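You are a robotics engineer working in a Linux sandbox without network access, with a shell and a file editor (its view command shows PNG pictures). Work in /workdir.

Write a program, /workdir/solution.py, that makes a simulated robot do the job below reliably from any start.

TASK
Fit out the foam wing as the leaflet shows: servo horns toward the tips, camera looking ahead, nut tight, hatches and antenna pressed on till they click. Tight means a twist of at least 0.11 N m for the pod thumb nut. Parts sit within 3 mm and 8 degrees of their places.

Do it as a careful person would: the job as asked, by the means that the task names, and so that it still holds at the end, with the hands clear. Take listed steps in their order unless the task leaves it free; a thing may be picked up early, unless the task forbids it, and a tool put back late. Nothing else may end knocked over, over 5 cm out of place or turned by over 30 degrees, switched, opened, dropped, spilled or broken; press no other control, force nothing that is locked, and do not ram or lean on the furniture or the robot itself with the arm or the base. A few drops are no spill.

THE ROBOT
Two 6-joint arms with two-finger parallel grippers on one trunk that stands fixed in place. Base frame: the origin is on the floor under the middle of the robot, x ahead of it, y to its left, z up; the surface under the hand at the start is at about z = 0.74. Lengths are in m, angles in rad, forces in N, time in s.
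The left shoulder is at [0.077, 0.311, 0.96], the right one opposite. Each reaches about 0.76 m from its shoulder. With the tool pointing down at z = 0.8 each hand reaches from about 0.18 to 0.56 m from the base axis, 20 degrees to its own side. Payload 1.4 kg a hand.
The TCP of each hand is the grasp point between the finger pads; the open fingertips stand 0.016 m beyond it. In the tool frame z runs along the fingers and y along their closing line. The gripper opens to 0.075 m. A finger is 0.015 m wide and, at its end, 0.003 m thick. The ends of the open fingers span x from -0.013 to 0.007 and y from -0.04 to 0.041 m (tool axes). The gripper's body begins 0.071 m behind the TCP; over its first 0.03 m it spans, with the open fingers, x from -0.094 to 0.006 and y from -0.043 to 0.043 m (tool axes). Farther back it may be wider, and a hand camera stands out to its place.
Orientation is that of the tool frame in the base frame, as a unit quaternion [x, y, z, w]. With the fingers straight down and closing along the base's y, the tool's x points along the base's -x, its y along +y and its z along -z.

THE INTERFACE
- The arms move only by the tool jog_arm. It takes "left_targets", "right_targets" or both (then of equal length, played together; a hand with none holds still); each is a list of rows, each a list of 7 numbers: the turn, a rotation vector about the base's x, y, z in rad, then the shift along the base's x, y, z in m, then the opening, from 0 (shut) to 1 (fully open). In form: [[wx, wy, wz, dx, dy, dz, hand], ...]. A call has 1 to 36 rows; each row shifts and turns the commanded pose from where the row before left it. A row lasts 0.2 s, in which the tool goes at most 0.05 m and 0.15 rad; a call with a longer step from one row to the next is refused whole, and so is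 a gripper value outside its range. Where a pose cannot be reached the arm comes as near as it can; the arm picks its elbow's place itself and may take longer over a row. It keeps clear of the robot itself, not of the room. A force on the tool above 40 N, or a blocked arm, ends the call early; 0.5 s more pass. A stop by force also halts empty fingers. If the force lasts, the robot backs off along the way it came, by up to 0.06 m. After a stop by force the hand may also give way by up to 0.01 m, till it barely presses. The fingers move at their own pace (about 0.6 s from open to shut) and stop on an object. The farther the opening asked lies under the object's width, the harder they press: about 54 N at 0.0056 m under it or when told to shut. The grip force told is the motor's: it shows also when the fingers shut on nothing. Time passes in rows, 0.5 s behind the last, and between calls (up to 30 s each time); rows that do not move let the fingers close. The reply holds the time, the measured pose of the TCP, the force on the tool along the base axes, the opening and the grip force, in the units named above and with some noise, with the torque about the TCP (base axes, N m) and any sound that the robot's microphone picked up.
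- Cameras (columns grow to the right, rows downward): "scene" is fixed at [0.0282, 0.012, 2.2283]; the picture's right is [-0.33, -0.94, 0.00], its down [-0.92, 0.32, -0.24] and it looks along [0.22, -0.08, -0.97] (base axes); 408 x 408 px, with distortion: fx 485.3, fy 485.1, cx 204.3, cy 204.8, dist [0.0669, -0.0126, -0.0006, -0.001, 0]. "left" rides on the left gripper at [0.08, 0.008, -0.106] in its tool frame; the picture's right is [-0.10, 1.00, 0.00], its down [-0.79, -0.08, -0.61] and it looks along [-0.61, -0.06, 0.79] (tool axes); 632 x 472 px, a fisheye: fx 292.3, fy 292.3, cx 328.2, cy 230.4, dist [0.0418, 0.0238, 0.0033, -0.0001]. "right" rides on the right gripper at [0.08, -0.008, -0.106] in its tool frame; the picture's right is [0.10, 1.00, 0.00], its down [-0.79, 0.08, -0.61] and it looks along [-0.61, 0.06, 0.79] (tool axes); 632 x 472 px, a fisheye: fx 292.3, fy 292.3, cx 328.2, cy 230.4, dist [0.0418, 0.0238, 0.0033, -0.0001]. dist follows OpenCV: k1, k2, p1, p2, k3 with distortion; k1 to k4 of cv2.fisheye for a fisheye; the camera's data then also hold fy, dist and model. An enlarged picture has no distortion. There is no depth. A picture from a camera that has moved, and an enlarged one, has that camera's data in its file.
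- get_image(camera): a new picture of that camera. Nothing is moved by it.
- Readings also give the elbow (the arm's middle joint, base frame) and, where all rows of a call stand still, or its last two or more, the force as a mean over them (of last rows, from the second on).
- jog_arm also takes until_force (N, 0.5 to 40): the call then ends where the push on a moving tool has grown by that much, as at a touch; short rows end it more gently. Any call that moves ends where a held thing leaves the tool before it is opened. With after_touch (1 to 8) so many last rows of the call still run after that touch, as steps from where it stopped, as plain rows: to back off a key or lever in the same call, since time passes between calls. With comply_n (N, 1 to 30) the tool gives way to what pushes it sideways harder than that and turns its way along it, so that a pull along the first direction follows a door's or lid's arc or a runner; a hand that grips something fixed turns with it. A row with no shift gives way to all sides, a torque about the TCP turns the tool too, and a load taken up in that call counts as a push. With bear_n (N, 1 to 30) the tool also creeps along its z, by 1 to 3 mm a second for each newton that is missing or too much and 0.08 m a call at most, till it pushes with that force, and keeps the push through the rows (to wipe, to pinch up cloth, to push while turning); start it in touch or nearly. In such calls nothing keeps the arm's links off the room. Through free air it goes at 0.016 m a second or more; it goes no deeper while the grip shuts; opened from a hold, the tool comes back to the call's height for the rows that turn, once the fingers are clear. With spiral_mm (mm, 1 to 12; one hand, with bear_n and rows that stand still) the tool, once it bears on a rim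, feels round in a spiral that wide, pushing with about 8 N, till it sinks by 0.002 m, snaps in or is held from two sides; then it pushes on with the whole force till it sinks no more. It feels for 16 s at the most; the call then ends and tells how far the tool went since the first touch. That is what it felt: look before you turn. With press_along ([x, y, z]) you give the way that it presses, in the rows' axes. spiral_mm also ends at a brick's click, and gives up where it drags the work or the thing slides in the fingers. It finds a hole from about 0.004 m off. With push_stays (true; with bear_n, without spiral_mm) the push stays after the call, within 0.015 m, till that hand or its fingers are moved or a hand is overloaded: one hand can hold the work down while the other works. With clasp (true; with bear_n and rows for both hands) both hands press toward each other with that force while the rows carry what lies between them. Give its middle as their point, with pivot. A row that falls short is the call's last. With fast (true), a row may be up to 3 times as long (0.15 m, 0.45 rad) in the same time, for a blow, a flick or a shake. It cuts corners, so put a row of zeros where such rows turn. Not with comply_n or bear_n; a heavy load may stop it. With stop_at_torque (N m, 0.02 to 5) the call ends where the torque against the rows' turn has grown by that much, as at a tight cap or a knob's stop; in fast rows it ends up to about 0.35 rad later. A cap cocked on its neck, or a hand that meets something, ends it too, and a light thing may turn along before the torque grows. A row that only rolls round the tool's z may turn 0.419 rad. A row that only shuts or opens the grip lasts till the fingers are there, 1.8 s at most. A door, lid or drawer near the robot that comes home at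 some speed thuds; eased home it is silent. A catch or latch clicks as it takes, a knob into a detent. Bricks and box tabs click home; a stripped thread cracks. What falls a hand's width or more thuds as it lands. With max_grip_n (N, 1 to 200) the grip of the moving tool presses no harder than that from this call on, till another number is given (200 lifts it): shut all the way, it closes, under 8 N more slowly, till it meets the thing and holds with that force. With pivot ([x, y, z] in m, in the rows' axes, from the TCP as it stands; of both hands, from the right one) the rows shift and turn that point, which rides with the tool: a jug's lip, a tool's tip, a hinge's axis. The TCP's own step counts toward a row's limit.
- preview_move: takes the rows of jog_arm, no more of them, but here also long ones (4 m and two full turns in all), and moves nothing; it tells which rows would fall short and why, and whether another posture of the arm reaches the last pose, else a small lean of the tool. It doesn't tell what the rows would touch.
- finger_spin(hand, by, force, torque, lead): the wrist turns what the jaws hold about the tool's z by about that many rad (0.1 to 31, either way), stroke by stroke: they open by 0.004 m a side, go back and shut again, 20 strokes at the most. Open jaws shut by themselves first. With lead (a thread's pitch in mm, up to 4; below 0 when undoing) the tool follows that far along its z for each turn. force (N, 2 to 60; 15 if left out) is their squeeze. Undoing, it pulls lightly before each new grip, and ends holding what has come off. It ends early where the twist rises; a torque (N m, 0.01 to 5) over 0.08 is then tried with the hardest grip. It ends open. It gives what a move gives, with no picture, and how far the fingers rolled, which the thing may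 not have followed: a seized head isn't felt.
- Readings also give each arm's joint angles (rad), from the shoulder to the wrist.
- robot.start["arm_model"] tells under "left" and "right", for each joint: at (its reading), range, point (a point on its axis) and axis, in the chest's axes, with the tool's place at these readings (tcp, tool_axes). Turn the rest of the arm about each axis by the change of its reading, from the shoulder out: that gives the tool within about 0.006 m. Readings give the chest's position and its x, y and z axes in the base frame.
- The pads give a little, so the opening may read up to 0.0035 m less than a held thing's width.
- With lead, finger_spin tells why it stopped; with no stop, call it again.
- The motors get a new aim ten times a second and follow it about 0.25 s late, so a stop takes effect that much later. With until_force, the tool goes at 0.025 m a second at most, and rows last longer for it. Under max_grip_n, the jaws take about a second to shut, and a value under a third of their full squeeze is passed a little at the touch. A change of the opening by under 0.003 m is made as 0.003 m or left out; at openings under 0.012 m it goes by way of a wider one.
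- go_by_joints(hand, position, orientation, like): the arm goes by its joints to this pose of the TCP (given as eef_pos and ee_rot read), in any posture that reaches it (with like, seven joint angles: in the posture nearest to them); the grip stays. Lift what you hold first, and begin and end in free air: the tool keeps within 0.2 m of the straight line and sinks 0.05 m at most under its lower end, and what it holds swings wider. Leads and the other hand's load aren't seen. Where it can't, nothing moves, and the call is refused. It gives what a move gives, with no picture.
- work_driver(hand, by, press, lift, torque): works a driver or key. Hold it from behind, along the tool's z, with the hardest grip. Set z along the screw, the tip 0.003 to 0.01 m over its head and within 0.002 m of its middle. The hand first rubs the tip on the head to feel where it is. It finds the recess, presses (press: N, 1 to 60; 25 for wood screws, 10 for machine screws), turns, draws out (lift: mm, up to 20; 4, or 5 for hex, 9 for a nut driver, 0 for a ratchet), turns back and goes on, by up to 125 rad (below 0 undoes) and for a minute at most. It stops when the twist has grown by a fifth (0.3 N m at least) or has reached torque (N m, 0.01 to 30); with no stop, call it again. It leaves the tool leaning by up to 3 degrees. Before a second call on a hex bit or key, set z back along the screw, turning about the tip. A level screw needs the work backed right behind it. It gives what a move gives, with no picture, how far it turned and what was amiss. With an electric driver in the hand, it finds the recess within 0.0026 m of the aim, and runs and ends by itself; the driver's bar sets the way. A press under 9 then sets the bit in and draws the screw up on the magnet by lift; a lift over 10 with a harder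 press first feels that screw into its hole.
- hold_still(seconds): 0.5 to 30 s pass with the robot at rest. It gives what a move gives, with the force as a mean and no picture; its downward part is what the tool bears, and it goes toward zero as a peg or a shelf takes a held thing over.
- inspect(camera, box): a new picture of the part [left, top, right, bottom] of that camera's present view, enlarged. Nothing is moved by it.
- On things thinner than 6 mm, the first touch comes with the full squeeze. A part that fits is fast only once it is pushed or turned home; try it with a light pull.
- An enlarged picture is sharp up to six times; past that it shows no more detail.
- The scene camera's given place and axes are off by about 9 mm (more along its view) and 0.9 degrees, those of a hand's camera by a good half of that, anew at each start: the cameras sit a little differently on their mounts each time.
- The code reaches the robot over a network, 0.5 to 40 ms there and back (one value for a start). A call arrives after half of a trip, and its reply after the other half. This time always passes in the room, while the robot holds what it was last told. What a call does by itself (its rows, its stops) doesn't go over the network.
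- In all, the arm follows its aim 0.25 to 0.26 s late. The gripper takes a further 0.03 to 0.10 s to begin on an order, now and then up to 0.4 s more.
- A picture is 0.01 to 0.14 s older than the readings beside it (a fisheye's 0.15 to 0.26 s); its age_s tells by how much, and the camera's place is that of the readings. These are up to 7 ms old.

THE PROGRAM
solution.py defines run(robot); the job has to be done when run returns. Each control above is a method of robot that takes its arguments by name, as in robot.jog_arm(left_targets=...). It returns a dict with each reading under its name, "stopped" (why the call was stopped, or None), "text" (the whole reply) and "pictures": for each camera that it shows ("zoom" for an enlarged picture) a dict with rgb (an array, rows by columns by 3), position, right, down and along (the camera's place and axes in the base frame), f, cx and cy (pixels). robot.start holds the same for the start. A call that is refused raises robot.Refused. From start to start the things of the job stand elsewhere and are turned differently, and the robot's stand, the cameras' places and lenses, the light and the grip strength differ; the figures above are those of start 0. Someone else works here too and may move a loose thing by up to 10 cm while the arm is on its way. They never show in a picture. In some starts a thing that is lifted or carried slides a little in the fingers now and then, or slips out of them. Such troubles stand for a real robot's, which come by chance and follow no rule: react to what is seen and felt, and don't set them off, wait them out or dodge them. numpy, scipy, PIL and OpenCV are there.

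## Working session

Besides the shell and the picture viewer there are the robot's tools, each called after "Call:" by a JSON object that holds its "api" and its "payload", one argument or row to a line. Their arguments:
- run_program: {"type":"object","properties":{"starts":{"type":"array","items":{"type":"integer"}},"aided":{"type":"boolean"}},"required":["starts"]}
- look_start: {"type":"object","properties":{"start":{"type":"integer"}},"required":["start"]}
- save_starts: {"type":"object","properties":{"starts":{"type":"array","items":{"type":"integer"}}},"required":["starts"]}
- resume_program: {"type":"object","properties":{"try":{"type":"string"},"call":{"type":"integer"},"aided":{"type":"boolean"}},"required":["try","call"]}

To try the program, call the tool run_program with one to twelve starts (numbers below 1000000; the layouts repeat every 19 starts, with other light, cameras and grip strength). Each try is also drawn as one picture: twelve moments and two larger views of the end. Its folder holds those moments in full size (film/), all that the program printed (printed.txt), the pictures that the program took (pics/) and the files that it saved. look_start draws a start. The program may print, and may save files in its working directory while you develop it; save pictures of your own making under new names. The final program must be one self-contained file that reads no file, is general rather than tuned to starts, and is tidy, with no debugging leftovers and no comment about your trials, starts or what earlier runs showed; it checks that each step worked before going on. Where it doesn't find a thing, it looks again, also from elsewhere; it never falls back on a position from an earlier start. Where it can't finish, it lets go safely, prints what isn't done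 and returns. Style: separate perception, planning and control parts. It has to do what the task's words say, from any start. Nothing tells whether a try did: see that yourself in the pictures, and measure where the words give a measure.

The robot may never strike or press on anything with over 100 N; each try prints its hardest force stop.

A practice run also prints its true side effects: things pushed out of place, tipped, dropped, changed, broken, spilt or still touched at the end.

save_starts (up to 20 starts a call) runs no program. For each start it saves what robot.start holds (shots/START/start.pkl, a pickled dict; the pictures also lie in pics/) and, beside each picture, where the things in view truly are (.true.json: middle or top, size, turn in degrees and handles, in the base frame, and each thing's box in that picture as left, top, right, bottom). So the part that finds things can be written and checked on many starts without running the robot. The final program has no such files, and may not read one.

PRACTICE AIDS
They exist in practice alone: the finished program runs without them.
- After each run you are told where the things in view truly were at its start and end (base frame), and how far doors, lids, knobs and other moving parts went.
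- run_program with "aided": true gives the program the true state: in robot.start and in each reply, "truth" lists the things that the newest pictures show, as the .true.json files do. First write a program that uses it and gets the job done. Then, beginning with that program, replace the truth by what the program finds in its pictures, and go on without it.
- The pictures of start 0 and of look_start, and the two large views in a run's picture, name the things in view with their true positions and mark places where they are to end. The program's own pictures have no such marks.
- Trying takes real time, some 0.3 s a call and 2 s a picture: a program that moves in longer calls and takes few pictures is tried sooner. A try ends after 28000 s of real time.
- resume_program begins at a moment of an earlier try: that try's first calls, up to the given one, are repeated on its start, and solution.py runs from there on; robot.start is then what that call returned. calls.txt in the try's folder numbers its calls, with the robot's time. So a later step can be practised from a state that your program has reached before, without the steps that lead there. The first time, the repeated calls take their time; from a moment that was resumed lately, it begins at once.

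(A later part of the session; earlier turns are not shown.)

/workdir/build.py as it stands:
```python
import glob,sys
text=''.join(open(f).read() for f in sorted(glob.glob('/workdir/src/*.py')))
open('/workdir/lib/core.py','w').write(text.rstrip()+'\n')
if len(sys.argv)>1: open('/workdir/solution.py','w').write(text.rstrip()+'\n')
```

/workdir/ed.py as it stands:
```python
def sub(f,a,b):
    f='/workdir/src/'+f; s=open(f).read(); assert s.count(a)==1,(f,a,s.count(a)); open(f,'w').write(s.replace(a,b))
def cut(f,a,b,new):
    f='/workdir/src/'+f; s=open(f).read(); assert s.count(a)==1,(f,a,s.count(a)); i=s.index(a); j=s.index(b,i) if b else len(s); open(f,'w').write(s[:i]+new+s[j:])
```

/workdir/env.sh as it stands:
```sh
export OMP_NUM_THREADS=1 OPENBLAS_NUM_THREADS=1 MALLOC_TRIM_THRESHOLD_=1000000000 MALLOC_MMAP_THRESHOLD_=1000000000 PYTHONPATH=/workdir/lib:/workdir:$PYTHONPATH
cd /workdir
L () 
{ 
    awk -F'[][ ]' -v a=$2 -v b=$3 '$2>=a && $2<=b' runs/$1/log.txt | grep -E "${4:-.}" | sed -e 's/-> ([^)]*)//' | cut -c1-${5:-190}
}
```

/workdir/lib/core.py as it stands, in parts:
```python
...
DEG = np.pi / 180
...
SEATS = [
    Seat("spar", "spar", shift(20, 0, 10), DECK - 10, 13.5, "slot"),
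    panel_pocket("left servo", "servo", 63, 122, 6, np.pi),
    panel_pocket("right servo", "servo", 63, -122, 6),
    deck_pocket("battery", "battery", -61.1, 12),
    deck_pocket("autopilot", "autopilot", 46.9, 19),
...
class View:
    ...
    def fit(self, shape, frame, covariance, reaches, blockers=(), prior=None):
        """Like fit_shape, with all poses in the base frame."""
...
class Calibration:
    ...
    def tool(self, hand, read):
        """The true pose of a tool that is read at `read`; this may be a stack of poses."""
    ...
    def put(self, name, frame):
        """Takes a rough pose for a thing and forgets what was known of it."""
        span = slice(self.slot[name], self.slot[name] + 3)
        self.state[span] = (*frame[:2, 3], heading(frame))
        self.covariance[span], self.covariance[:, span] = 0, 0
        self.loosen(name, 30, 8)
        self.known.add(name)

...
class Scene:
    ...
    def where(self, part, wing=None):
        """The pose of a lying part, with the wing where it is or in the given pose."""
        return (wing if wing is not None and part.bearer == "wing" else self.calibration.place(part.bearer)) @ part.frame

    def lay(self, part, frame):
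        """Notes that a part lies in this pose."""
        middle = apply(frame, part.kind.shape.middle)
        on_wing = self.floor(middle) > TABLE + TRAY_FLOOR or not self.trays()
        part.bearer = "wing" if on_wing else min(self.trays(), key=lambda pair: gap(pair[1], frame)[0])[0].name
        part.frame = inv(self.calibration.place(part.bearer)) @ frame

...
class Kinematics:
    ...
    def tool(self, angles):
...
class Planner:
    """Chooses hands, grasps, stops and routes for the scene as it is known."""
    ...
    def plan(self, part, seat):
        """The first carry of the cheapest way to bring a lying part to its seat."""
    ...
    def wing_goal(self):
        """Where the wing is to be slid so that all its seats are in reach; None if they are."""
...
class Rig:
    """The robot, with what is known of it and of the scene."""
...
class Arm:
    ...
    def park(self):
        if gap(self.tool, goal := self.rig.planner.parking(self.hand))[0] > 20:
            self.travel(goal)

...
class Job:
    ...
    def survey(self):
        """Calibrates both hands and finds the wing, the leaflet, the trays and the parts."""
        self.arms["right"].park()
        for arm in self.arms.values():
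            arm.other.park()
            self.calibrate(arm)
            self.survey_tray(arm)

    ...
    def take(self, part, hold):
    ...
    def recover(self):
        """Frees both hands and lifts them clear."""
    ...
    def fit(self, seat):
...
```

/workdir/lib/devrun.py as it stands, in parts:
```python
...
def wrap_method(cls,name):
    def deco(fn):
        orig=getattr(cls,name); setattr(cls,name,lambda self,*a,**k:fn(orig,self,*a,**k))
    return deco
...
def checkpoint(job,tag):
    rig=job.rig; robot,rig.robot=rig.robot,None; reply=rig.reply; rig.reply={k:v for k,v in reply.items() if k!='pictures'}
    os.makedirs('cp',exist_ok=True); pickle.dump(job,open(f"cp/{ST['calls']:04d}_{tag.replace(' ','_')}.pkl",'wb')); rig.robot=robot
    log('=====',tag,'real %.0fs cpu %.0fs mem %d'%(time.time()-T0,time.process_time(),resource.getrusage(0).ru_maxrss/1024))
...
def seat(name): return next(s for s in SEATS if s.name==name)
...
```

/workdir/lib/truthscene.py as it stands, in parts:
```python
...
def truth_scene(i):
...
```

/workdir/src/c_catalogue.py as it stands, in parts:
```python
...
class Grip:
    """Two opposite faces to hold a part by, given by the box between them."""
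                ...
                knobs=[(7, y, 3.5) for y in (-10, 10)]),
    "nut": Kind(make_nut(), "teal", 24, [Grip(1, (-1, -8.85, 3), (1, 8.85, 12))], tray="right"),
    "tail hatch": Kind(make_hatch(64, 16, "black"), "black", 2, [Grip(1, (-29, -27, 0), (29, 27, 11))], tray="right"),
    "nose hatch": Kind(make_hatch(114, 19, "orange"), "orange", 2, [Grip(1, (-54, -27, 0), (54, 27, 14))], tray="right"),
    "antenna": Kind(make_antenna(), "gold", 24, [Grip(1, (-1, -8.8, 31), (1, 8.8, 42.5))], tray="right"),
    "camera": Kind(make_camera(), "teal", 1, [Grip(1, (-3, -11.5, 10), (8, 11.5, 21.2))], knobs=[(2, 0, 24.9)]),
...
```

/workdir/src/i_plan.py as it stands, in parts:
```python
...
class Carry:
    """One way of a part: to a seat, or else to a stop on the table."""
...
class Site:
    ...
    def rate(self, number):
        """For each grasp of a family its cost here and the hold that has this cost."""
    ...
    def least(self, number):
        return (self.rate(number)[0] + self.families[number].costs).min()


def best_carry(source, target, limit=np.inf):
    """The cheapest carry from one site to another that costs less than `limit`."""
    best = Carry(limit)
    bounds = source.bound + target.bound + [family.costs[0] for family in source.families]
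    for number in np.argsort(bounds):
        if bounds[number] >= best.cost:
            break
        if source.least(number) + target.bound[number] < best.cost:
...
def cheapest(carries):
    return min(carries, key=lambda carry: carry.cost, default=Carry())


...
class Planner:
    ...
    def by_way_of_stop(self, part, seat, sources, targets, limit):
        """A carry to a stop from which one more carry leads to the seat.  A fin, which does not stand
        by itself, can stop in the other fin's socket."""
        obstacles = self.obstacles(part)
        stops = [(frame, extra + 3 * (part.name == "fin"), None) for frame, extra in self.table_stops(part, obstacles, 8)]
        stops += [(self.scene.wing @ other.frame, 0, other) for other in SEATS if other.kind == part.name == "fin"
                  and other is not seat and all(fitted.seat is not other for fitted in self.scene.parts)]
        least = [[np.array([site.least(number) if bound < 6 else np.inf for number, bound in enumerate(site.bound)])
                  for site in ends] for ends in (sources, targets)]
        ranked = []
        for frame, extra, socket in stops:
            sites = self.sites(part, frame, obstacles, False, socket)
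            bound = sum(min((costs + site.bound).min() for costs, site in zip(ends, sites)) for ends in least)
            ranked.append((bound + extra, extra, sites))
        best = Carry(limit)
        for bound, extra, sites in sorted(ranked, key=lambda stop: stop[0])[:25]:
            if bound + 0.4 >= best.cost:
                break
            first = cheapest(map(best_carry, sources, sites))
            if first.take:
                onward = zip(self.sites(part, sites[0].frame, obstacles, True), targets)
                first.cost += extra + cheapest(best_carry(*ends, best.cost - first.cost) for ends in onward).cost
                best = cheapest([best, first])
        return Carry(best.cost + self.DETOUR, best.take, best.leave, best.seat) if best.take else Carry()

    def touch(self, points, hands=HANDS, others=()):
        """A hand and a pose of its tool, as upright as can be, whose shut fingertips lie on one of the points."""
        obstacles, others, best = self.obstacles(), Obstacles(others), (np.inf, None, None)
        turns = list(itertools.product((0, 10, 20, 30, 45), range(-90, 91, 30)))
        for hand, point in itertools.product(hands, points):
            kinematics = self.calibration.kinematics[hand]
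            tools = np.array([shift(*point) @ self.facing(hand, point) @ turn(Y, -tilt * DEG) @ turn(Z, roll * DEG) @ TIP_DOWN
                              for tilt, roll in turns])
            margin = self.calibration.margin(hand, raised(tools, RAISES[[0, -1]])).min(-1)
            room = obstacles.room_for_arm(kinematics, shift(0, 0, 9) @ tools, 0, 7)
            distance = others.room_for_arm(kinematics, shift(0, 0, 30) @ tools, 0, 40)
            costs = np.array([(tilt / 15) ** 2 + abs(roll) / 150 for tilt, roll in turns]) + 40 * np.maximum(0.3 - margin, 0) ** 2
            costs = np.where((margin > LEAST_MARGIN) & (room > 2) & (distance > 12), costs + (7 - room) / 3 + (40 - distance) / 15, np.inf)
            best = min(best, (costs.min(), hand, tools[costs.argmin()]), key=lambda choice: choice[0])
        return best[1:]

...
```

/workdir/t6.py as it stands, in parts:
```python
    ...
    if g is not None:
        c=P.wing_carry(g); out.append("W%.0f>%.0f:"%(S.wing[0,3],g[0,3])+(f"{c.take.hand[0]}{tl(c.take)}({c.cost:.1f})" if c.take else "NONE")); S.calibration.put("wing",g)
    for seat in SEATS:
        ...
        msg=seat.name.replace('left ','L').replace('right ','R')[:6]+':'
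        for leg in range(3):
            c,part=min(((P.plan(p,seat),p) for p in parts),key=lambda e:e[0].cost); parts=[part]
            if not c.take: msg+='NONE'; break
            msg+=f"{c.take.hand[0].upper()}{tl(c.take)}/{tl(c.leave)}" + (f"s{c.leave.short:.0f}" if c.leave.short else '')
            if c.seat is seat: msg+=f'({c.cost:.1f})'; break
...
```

```bash
cd /workdir; source env.sh; head -22 lib/truthscene.py; python3 - <<'EOF'
from ed import *
cut('i_plan.py','        least = [[np.array(','    def touch(','''        least = [[np.array([site.least(number) if bound < 6 else np.inf for number, bound in enumerate(site.bound)])
                  for site in ends] for ends in (sources, targets)]
        sites = [self.sites(part, frame, obstacles, False, socket) for frame, _, socket in stops]
        if not sites:
            return Carry()
        reach, extras = np.array([[site.bound for site in pair] for pair in sites]), np.array([stop[1] for stop in stops])
        into, onward = ((reach + ends).min((1, 2)) for ends in least)
        further = np.full(len(stops), np.inf)       # the least cost from a stop by way of more stops
        for _ in range(2):
            via = (reach + (extras + np.minimum(onward, further))[:, None, None]).min(0) + 2 * self.DETOUR
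            further = (reach + via + [family.costs[0] for family in sources[0].families]).min((1, 2))
        bounds, best = into + extras + np.minimum(onward, further), Carry(limit)
        for number in np.argsort(bounds)[:25]:
            if bounds[number] + 0.4 >= best.cost:
                break
            first = cheapest(map(best_carry, sources, sites[number]))
            if first.take:
                ends = zip(self.sites(part, stops[number][0], obstacles, True), targets)
                last = cheapest(best_carry(*pair, best.cost - first.cost) for pair in ends)
                first.cost += extras[number] + min(last.cost, further[number] if further[number] < onward[number] else np.inf)
                best = cheapest([best, first])
        return Carry(best.cost + self.DETOUR, best.take, best.leave, best.seat) if best.take else Carry()

''')
sub('i_plan.py','''"""A carry to a stop from which one more carry leads to the seat.''','''"""A carry to a stop from which further carries lead to the seat.''')
EOF
```

```text
from cal import *
import os
def frame_of(t,kind):
    K=KINDS[kind]; f=turn(Z,(t['yaw']+90)*DEG)
    if t['tilt']>60: f=f@turn(Y,np.pi/2)
    c=apply(f,K.shape.middle); return shift(t['centre'][0]*1000-c[0],t['centre'][1]*1000-c[1],t['foot_top_z'][0]*1000-apply(f,K.shape.corners)[:,2].min())@f
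def extras(i):
    fn=f'/workdir/v/extra{i}.pkl'
    if not os.path.exists(fn):
        _,NOM,M=pickle.load(open('/workdir/fingercal.pkl','rb'))
        C,V=load_survey(i); S=Scene(C,{h:inv(NOM[h]) for h in HANDS}); l=survey_log(i)
        e=[e for e in l if e['tag']=='survey left2'][0]; v=View([Picture(e['pic'])],C.camera('left',camera_pose(e['pic'])@NOM['left']),V['left',0].blockers)
        v.pictures=[Picture(e['pic'],foam_balance(v,S.wing))]
        S.leaflet,sc=search_leaflet(v,S.wing)
        parts=[p for p in S.parts if p.name in('spar','nut','antenna','tail hatch','nose hatch')]
        for k in (0,1): S.search(V['right',k],parts,C.place('hatch tray')[:3,3])
        pickle.dump((S.wing,S.leaflet,{p.name:p.frame for p in parts},C.place('hatch tray')),open(fn,'wb'))
    return pickle.load(open(fn,'rb'))
def truth_scene(i):
    r=pickle.load(open(f'/workdir/shots/{i}/start.pkl','rb')); T=truth(i)
    C=Calibration({h:Kinematics(r['arm_model'][h],np.array(r['chest position'])) for h in HANDS},{h:np.eye(4) for h in HANDS},['wing',*[t.name for t in TRAYS.values()]])
    _,NOM,M=pickle.load(open('/workdir/fingercal.pkl','rb')); C.mounts={h:inv(NOM[h]) for h in HANDS}
```

```bash
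cd /workdir; source env.sh; sed -i 's/{p.name:p.frame for p in parts}/{p.name:S.where(p) for p in parts if p.bearer}/' lib/truthscene.py; rm v/extra*.pkl; sed -i 's/for leg in range(3)/for leg in range(4)/' t6.py; python3 build.py; cat > t7.py <<'EOF'
from truthscene import *
import time
def tl(h): return '%.0f'%(np.arccos(min(-h.tool[2,2],1))/DEG)
only=sys.argv[1].split(',')
for i in map(int,sys.argv[2:]):
    S=truth_scene(i); P=Planner(S); out=[]; t0=time.time()
    g=P.wing_goal()
    if g is not None: S.calibration.put("wing",g)
    for seat in SEATS:
        parts=[p for p in S.parts if p.name==seat.kind and not p.seat and p.bearer]
        if not parts: out.append(seat.name[:8]+' absent'); continue
        part=parts[0]
        if seat.kind in only:
            f=S.where(part); msg=seat.name[:9]+str(f[:3,3].round())+':'
            for leg in range(4):
                c,part=min(((P.plan(p,seat),p) for p in parts),key=lambda e:e[0].cost); parts=[part]
                if not c.take: msg+='NONE'; break
                msg+=f"{c.take.hand[0].upper()}{tl(c.take)}/{tl(c.leave)}"+f'({c.cost:.1f})'
                if c.seat is seat: break
                msg+='}' if c.seat else '>'; S.lay(part,c.leave.frame); part.seat=c.seat
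            out.append(msg)
        part.bearer,part.frame,part.seat='wing',seat.frame,seat
    print(i,'%.0fs'%(time.time()-t0),' '.join(out),flush=True)
EOF
(python3 t7.py nut,antenna 0 2 4 6 8 10 12 14 16 18 > /tmp/a.txt 2>&1 &  python3 t7.py nut,antenna 1 3 5 7 9 11 13 15 17 > /tmp/b.txt 2>&1; wait); cat /tmp/a.txt /tmp/b.txt
```

```text
0 7s thumb nut[ 248. -573.  740.]:R15/15(0.7) antenna[ 537. -521.  750.]:R41/45(6.1)>R0/0(0.5)
2 8s thumb nut[ 441. -622.  740.]:R15/15(1.7) antenna[ 516. -603.  749.]:R24/20(12.3)>L20/20(11.4)>L40/45(5.0)>R0/0(0.3)
4 4s thumb nut[ 418. -512.  743.]:R15/15(1.2) antenna[ 474. -540.  751.]:R40/45(4.9)>R0/0(0.3)
6 3s thumb nut[ 452. -451.  744.]:R15/15(1.7) antenna[ 581. -457.  750.]:R40/45(5.0)>R0/0(0.3)
8 24s thumb nut[ 324. -329.  744.]:R15/15(1.0) antenna[ 578. -395.  750.]:R15/11(12.1)>L11/11(11.1)>L11/11(11.1)>L11/11(11.1)> camera absent
10 8s thumb nut[ 253. -542.  744.]:R15/15(0.7) antenna[ 310. -516.  750.]:R7/6(11.4)>L43/45(6.8)>R0/0(0.3)
12 1s thumb nut[ 305. -319.  740.]:R15/15(0.7) antenna[ 612. -507.  749.]:NONE
14 10s thumb nut[ 363. -556.  744.]:R15/15(1.7) antenna[ 359. -502.  750.]:R10/11(11.1)>R40/45(6.3)>R0/0(1.2)
16 3s thumb nut[ 312. -543.  744.]:R15/15(1.8) antenna[ 417. -523.  750.]:R40/45(5.0)>R0/0(0.3)
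18 17s thumb nut[ 272. -351.  744.]:R15/15(0.7) antenna[ 413. -357.  750.]:R10/11(11.1)>R11/11(11.1)>R11/11(11.1)>R11/11(11.1)>
1 11s thumb nut[ 266. -431.  744.]:R15/15(0.7) antenna[ 366. -493.  757.]:R10/6(11.9)>L40/45(5.0)>R0/0(0.3)
3 22s thumb nut[ 367. -565.  744.]:R15/15(0.7) antenna[ 606. -503.  750.]:R21/11(12.8)>R11/11(11.3)>R11/11(11.3)>R11/11(11.3)>
5 3s thumb nut[ 382. -538.  744.]:R15/15(1.1) antenna[ 277. -543.  749.]:R40/45(4.8)>R0/0(0.3)
7 3s thumb nut[ 398. -510.  744.]:R15/15(0.7) antenna[ 447. -324.  746.]:R40/45(5.0)>R0/0(0.3)
9 19s thumb nut[ 284. -536.  744.]:R15/15(0.7) antenna[ 286. -366.  748.]:R11/11(11.2)>R11/11(11.3)>R11/11(11.3)>R11/11(11.3)>
11 3s thumb nut[ 255. -372.  744.]:R15/15(0.7) antenna[ 418. -394.  750.]:R40/45(5.0)>R0/0(0.3)
13 5s thumb nut[ 329. -513.  743.]:R15/15(1.2) antenna[ 418. -491.  750.]:R7/6(11.3)>L40/45(5.0)>R0/0(0.3)
15 4s thumb nut[ 441. -378.  744.]:R15/15(0.7) antenna[ 279. -287.  746.]:R40/45(4.8)>R0/0(0.3)
17 4s thumb nut[ 268. -555.  744.]:R15/15(0.7) antenna[ 406. -517.  750.]:R40/45(5.0)>R0/0(0.3)
```

```bash
cd /workdir; source env.sh; python3 - <<'EOF'
from ed import *
sub('i_plan.py','''                ends = zip(self.sites(part, stops[number][0], obstacles, True), targets)
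                last = cheapest(best_carry(*pair, best.cost - first.cost) for pair in ends)
                first.cost += extras[number] + min(last.cost, further[number] if further[number] < onward[number] else np.inf)
                best = cheapest([best, first])
''','''                again, limit = self.sites(part, stops[number][0], obstacles, True), best.cost - first.cost
                rest = cheapest(best_carry(*ends, limit) for ends in zip(again, targets)).cost
                if further[number] < onward[number]:
                    rest = min(rest, *(site.least_with(costs, limit) for site, costs in zip(again, via)))
                first.cost += extras[number] + rest
                best = cheapest([best, first])
''')
sub('i_plan.py','''        return (self.rate(number)[0] + self.families[number].costs).min()
''','''        return (self.rate(number)[0] + self.families[number].costs).min()

    def least_with(self, extras, limit):
        """The least cost here, if it is under a limit, with an extra cost for each family."""
        best = np.inf
        for number in np.argsort(self.bound + extras):
            if self.bound[number] + extras[number] < min(best, limit):
                best = min(best, self.least(number) + extras[number])
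        return best
''')
sub('i_plan.py','np.argsort(bounds)[:25]','np.argsort(bounds)[:60]')
sub('c_catalogue.py','''[Grip(1, (-1, -8.8, 31), (1, 8.8, 42.5))], tray="right"),''','''[Grip(1, (-1, -8.8, 31), (1, 8.8, 42.5)), Grip(2, (-4, -4, 0), (4, 4, 45))],
                    tray="right"),''')
sub('c_catalogue.py','''[Grip(1, (-1, -8.85, 3), (1, 8.85, 12))], tray="right"),''','''[Grip(1, (-1, -8.85, 3), (1, 8.85, 12)), Grip(2, (-5, -5, 0), (5, 5, 12))], tray="right"),''')
EOF
python3 build.py; (python3 t7.py antenna 2 8 12 18 > /tmp/a.txt 2>&1 &  python3 t7.py antenna 3 9 10 13 > /tmp/b.txt 2>&1; wait); cat /tmp/a.txt /tmp/b.txt
```

```text
2 22s antenna[ 516. -603.  749.]:R24/20(12.6)>L40/45(5.0)>R0/0(0.3)
8 29s antenna[ 578. -395.  750.]:R15/11(12.4)>R40/45(4.9)>L0/0(0.3) camera absent
12 2s antenna[ 612. -507.  749.]:NONE
18 9s antenna[ 413. -357.  750.]:R10/11(11.4)>R40/45(5.0)>R0/0(0.3)
3 16s antenna[ 606. -503.  750.]:R34/6(13.1)>L40/45(5.0)>R0/0(0.3)
9 39s antenna[ 286. -366.  748.]:R11/11(11.3)>R40/45(4.9)>R0/0(0.3)
10 13s antenna[ 310. -516.  750.]:R10/11(11.4)>L40/45(5.0)>R0/0(0.3)
13 46s antenna[ 418. -491.  750.]:R7/6(11.6)>L40/45(5.0)>R0/0(0.3)
```

```bash
cd /workdir; source env.sh; cat > dev_sol.sh <<'EOF'
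#!/bin/bash
# dev_sol.sh 'python slice/expr of SEATS' cap
cat > /workdir/solution.py <<EOT
import sys,os; sys.path[:0]=['/workdir/lib','/workdir']; os.environ['OMP_NUM_THREADS']=os.environ['OPENBLAS_NUM_THREADS']='1'
from devrun import *
@guarded
def run(robot):
    ST['cap']=${2:-3600}; job=Job(Rig(robot)); ST['job']=job; job.survey()
    bad=[s.name for s in $1 if not job.fit(s)]
    checkpoint(job,'end'); job.recover()
    for a in job.arms.values(): a.park()
    print('NOT DONE',bad)
EOT
EOF
chmod +x dev_sol.sh; ./dev_sol.sh '[SEATS[7]]+SEATS[9:]' 2400; cat >> lib/devrun.py <<'EOF'
@wrap_method(Job,'hover')
def _(orig,job,arm,part,seat):
    r=orig(job,arm,part,seat)
    if seat.fit in('thread','click'): checkpoint(job,'over '+seat.name)
    return r
@wrap_method(Job,'turn_nut')
def _(orig,job,arm,stroke,heights):
    if heights[-1]<1.5: checkpoint(job,'nut %.1f'%heights[-1])
    return orig(job,arm,stroke,heights)
EOF
python3 -c "import core"
```

```text
(no output)
```

Call:
{"api": "run_program", "payload": {
  "starts": [0,6,13],
  "aided": true
}}

```text
start 0: the program ran to its end; ended at 898 s after 459 calls; force stops 9, the hardest at 52 N; side effects: wing body is still touched; wing tail hatch is still touched; picture: runs/026_start0/film.png
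truly, at the start (base frame, m): foam wing middle [0.391, -0.112, 0.758], turned -89.0 degrees; carbon spar middle [0.407, -0.394, 0.75], turned -2.0 degrees; wing battery middle [0.314, 0.284, 0.756], turned -93.0 degrees; radio receiver middle [0.283, 0.213, 0.751], turned 99.0 degrees; autopilot module middle [0.394, 0.28, 0.752], turned -93.0 degrees; motor driver middle [0.335, 0.223, 0.751], turned -93.0 degrees; wing camera middle [0.449, 0.215, 0.757], turned -93.0 degrees; satellite receiver middle [0.391, 0.218, 0.752], turned -93.0 degrees; video transmitter middle [0.452, 0.277, 0.755], turned -93.0 degrees; servo middle [0.293, 0.171, 0.756], turned -93.0 degrees; servo middle [0.349, 0.168, 0.756], turned -93.0 degrees; wing fin middle [0.424, 0.167, 0.783], turned -93.0 degrees; wing fin middle [0.505, 0.162, 0.783], turned -93.0 degrees; motor pod middle [0.505, 0.244, 0.759], turned -93.0 degrees; nose hatch middle [0.335, -0.452, 0.753], turned -92.0 degrees; tail hatch middle [0.462, -0.457, 0.752], turned -92.0 degrees
truly, at the end (base frame, m): foam wing middle [0.315, -0.113, 0.823], turned 5.0 degrees; carbon spar middle [0.41, -0.406, 0.75], turned -6.0 degrees; wing battery middle [0.315, 0.284, 0.756], turned -93.0 degrees; radio receiver middle [0.283, 0.213, 0.751], turned 99.0 degrees; autopilot module middle [0.395, 0.28, 0.752], turned -93.0 degrees; motor driver middle [0.336, 0.223, 0.751], turned -93.0 degrees; wing camera middle [0.449, 0.215, 0.757], turned -93.0 degrees; satellite receiver middle [0.392, 0.218, 0.752], turned -93.0 degrees; video transmitter middle [0.386, -0.12, 0.806], turned 5.0 degrees; servo middle [0.293, 0.171, 0.756], turned -93.0 degrees; servo middle [0.349, 0.168, 0.756], turned -93.0 degrees; wing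 fin middle [0.432, 0.163, 0.783], turned -93.0 degrees; wing fin middle [0.506, 0.162, 0.783], turned -93.0 degrees; motor pod middle [0.311, 0.015, 0.848], turned 6.0 degrees; nose hatch middle [0.335, -0.46, 0.753], turned -96.0 degrees; tail hatch middle [0.264, -0.066, 0.858], turned -71.0 degrees
CRASH )
                                                                ~~^^^^^^^^^^^^^^^^^^
  File "/workdir/lib/devrun.py", line 21, in _
    if time.time()-T0>ST.get('cap',3600): raise SystemError('time cap')
                                          ^^^^^^^^^^^^^^^^^^^^^^^^^^^^^
SystemError: time cap

start 6: the program ran to its end; ended at 919 s after 479 calls; force stops 9, the hardest at 48 N; side effects: wing body is still touched; wing tail hatch is still touched; picture: runs/026_start6/film.png
truly, at the start (base frame, m): foam wing middle [0.459, -0.018, 0.758], turned -88.0 degrees; carbon spar middle [0.46, -0.304, 0.75], turned -3.0 degrees; wing battery middle [0.356, 0.37, 0.756], turned -90.0 degrees; radio receiver middle [0.336, 0.31, 0.751], turned -90.0 degrees; autopilot module middle [0.425, 0.382, 0.752], turned -81.0 degrees; motor driver middle [0.39, 0.312, 0.751], turned 96.0 degrees; wing camera middle [0.482, 0.324, 0.757], turned -96.0 degrees; satellite receiver middle [0.436, 0.308, 0.752], turned -90.0 degrees; video transmitter middle [0.494, 0.37, 0.755], turned -90.0 degrees; servo middle [0.34, 0.256, 0.756], turned -90.0 degrees; servo middle [0.396, 0.256, 0.756], turned -90.0 degrees; wing fin middle [0.471, 0.258, 0.783], turned -90.0 degrees; wing fin middle [0.553, 0.258, 0.783], turned -90.0 degrees; motor pod middle [0.548, 0.34, 0.759], turned -90.0 degrees; nose hatch middle [0.387, -0.36, 0.753], turned -93.0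 degrees; tail hatch middle [0.515, -0.367, 0.752], turned -93.0 degrees
truly, at the end (base frame, m): foam wing middle [0.222, 0.069, 0.847], turned -60.0 degrees; carbon spar middle [0.459, -0.311, 0.75], turned -3.0 degrees; wing battery middle [0.356, 0.37, 0.756], turned -90.0 degrees; radio receiver middle [0.336, 0.31, 0.751], turned -90.0 degrees; autopilot module middle [0.425, 0.382, 0.752], turned -81.0 degrees; motor driver middle [0.39, 0.312, 0.751], turned 96.0 degrees; wing camera middle [0.482, 0.324, 0.757], turned -96.0 degrees; satellite receiver middle [0.436, 0.308, 0.752], turned -90.0 degrees; video transmitter middle [0.25, 0.001, 0.841], turned -60.0 degrees; servo middle [0.34, 0.256, 0.756], turned -90.0 degrees; servo middle [0.396, 0.256, 0.756], turned -90.0 degrees; wing fin middle [0.471, 0.258, 0.783], turned -90.0 degrees; wing fin middle [0.553, 0.258, 0.783], turned -90.0 degrees; motor pod middle [0.33, 0.137, 0.823], turned -63.0 degrees; nose hatch middle [0.387, -0.368, 0.753], turned -93.0 degrees; tail hatch middle [0.268, 0.101, 0.851], turned -46.0 degrees
CRASH )
                                                                ~~^^^^^^^^^^^^^^^^^^
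  File "/workdir/lib/devrun.py", line 21, in _
    if time.time()-T0>ST.get('cap',3600): raise SystemError('time cap')
                                          ^^^^^^^^^^^^^^^^^^^^^^^^^^^^^
SystemError: time cap

start 13: the program ran to its end; ended at 833 s after 391 calls; force stops 0; side effects: wing tail hatch is still touched; picture: runs/026_start13/film.png
truly, at the start (base frame, m): foam wing middle [0.342, -0.071, 0.758], turned -92.0 degrees; carbon spar middle [0.37, -0.376, 0.75], turned -10.0 degrees; wing battery middle [0.259, 0.317, 0.756], turned -91.0 degrees; radio receiver middle [0.239, 0.257, 0.751], turned -91.0 degrees; autopilot module middle [0.339, 0.316, 0.752], turned -91.0 degrees; motor driver middle [0.283, 0.256, 0.751], turned -91.0 degrees; wing camera middle [0.396, 0.253, 0.757], turned -91.0 degrees; satellite receiver middle [0.339, 0.254, 0.752], turned -91.0 degrees; video transmitter middle [0.397, 0.315, 0.755], turned -91.0 degrees; servo middle [0.242, 0.203, 0.756], turned -91.0 degrees; servo middle [0.296, 0.192, 0.756], turned 67.0 degrees; wing fin middle [0.373, 0.203, 0.783], turned -91.0 degrees; wing fin middle [0.455, 0.202, 0.783], turned -91.0 degrees; motor pod middle [0.451, 0.284, 0.759], turned -91.0 degrees; nose hatch middle [0.29, -0.423, 0.753], turned -100.0 degrees; tail hatch middle [0.416, -0.446, 0.752], turned -100.0 degrees
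truly, at the end (base frame, m): foam wing middle [0.36, -0.09, 0.758], turned -87.0 degrees; carbon spar middle [0.369, -0.386, 0.75], turned -12.0 degrees; wing battery middle [0.259, 0.317, 0.756], turned -91.0 degrees; radio receiver middle [0.238, 0.257, 0.751], turned -91.0 degrees; autopilot module middle [0.339, 0.316, 0.752], turned -91.0 degrees; motor driver middle [0.282, 0.256, 0.751], turned -91.0 degrees; wing camera middle [0.396, 0.253, 0.757], turned -91.0 degrees; satellite receiver middle [0.338, 0.254, 0.752], turned -91.0 degrees; video transmitter middle [0.351, -0.163, 0.764], turned -87.0 degrees; servo middle [0.242, 0.203, 0.756], turned -91.0 degrees; servo middle [0.296, 0.192, 0.756], turned 67.0 degrees; wing fin middle [0.373, 0.203, 0.783], turned -91.0 degrees; wing fin middle [0.455, 0.202, 0.783], turned -91.0 degrees; motor pod middle [0.487, -0.084, 0.782], turned -87.0 degrees; nose hatch middle [0.288, -0.431, 0.753], turned -102.0 degrees; tail hatch middle [0.417, -0.087, 0.775], turned -88.0 degrees
CRASH )
                                                                ~~^^^^^^^^^^^^^^^^^^
  File "/workdir/lib/devrun.py", line 21, in _
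    if time.time()-T0>ST.get('cap',3600): raise SystemError('time cap')
                                          ^^^^^^^^^^^^^^^^^^^^^^^^^^^^^
SystemError: time cap
```

```bash
cd /workdir; source env.sh; cat env.sh; cat brief.sh; wc -l src/*.py
```

```text
export OMP_NUM_THREADS=1 OPENBLAS_NUM_THREADS=1 MALLOC_TRIM_THRESHOLD_=1000000000 MALLOC_MMAP_THRESHOLD_=1000000000 PYTHONPATH=/workdir/lib:/workdir:$PYTHONPATH
cd /workdir
L () 
{ 
    awk -F'[][ ]' -v a=$2 -v b=$3 '$2>=a && $2<=b' runs/$1/log.txt | grep -E "${4:-.}" | sed -e 's/-> ([^)]*)//' | cut -c1-${5:-190}
}
#!/bin/bash
# brief.sh RUN [pattern]
for d in runs/$1_start*; do echo "## $d"; grep -E "${2:-NOTE|SEAT|=====|Error|plan }" $d/log.txt | cut -c1-${3:-170} | uniq -f2; done
   101 src/a_base.py
   160 src/b_shapes.py
   349 src/c_catalogue.py
   204 src/d_fit.py
   273 src/e_search.py
   130 src/f_calibration.py
   335 src/g_scene.py
   159 src/h_arm.py
   419 src/i_plan.py
   165 src/j_arm.py
   478 src/k_job.py
  2773 total
```

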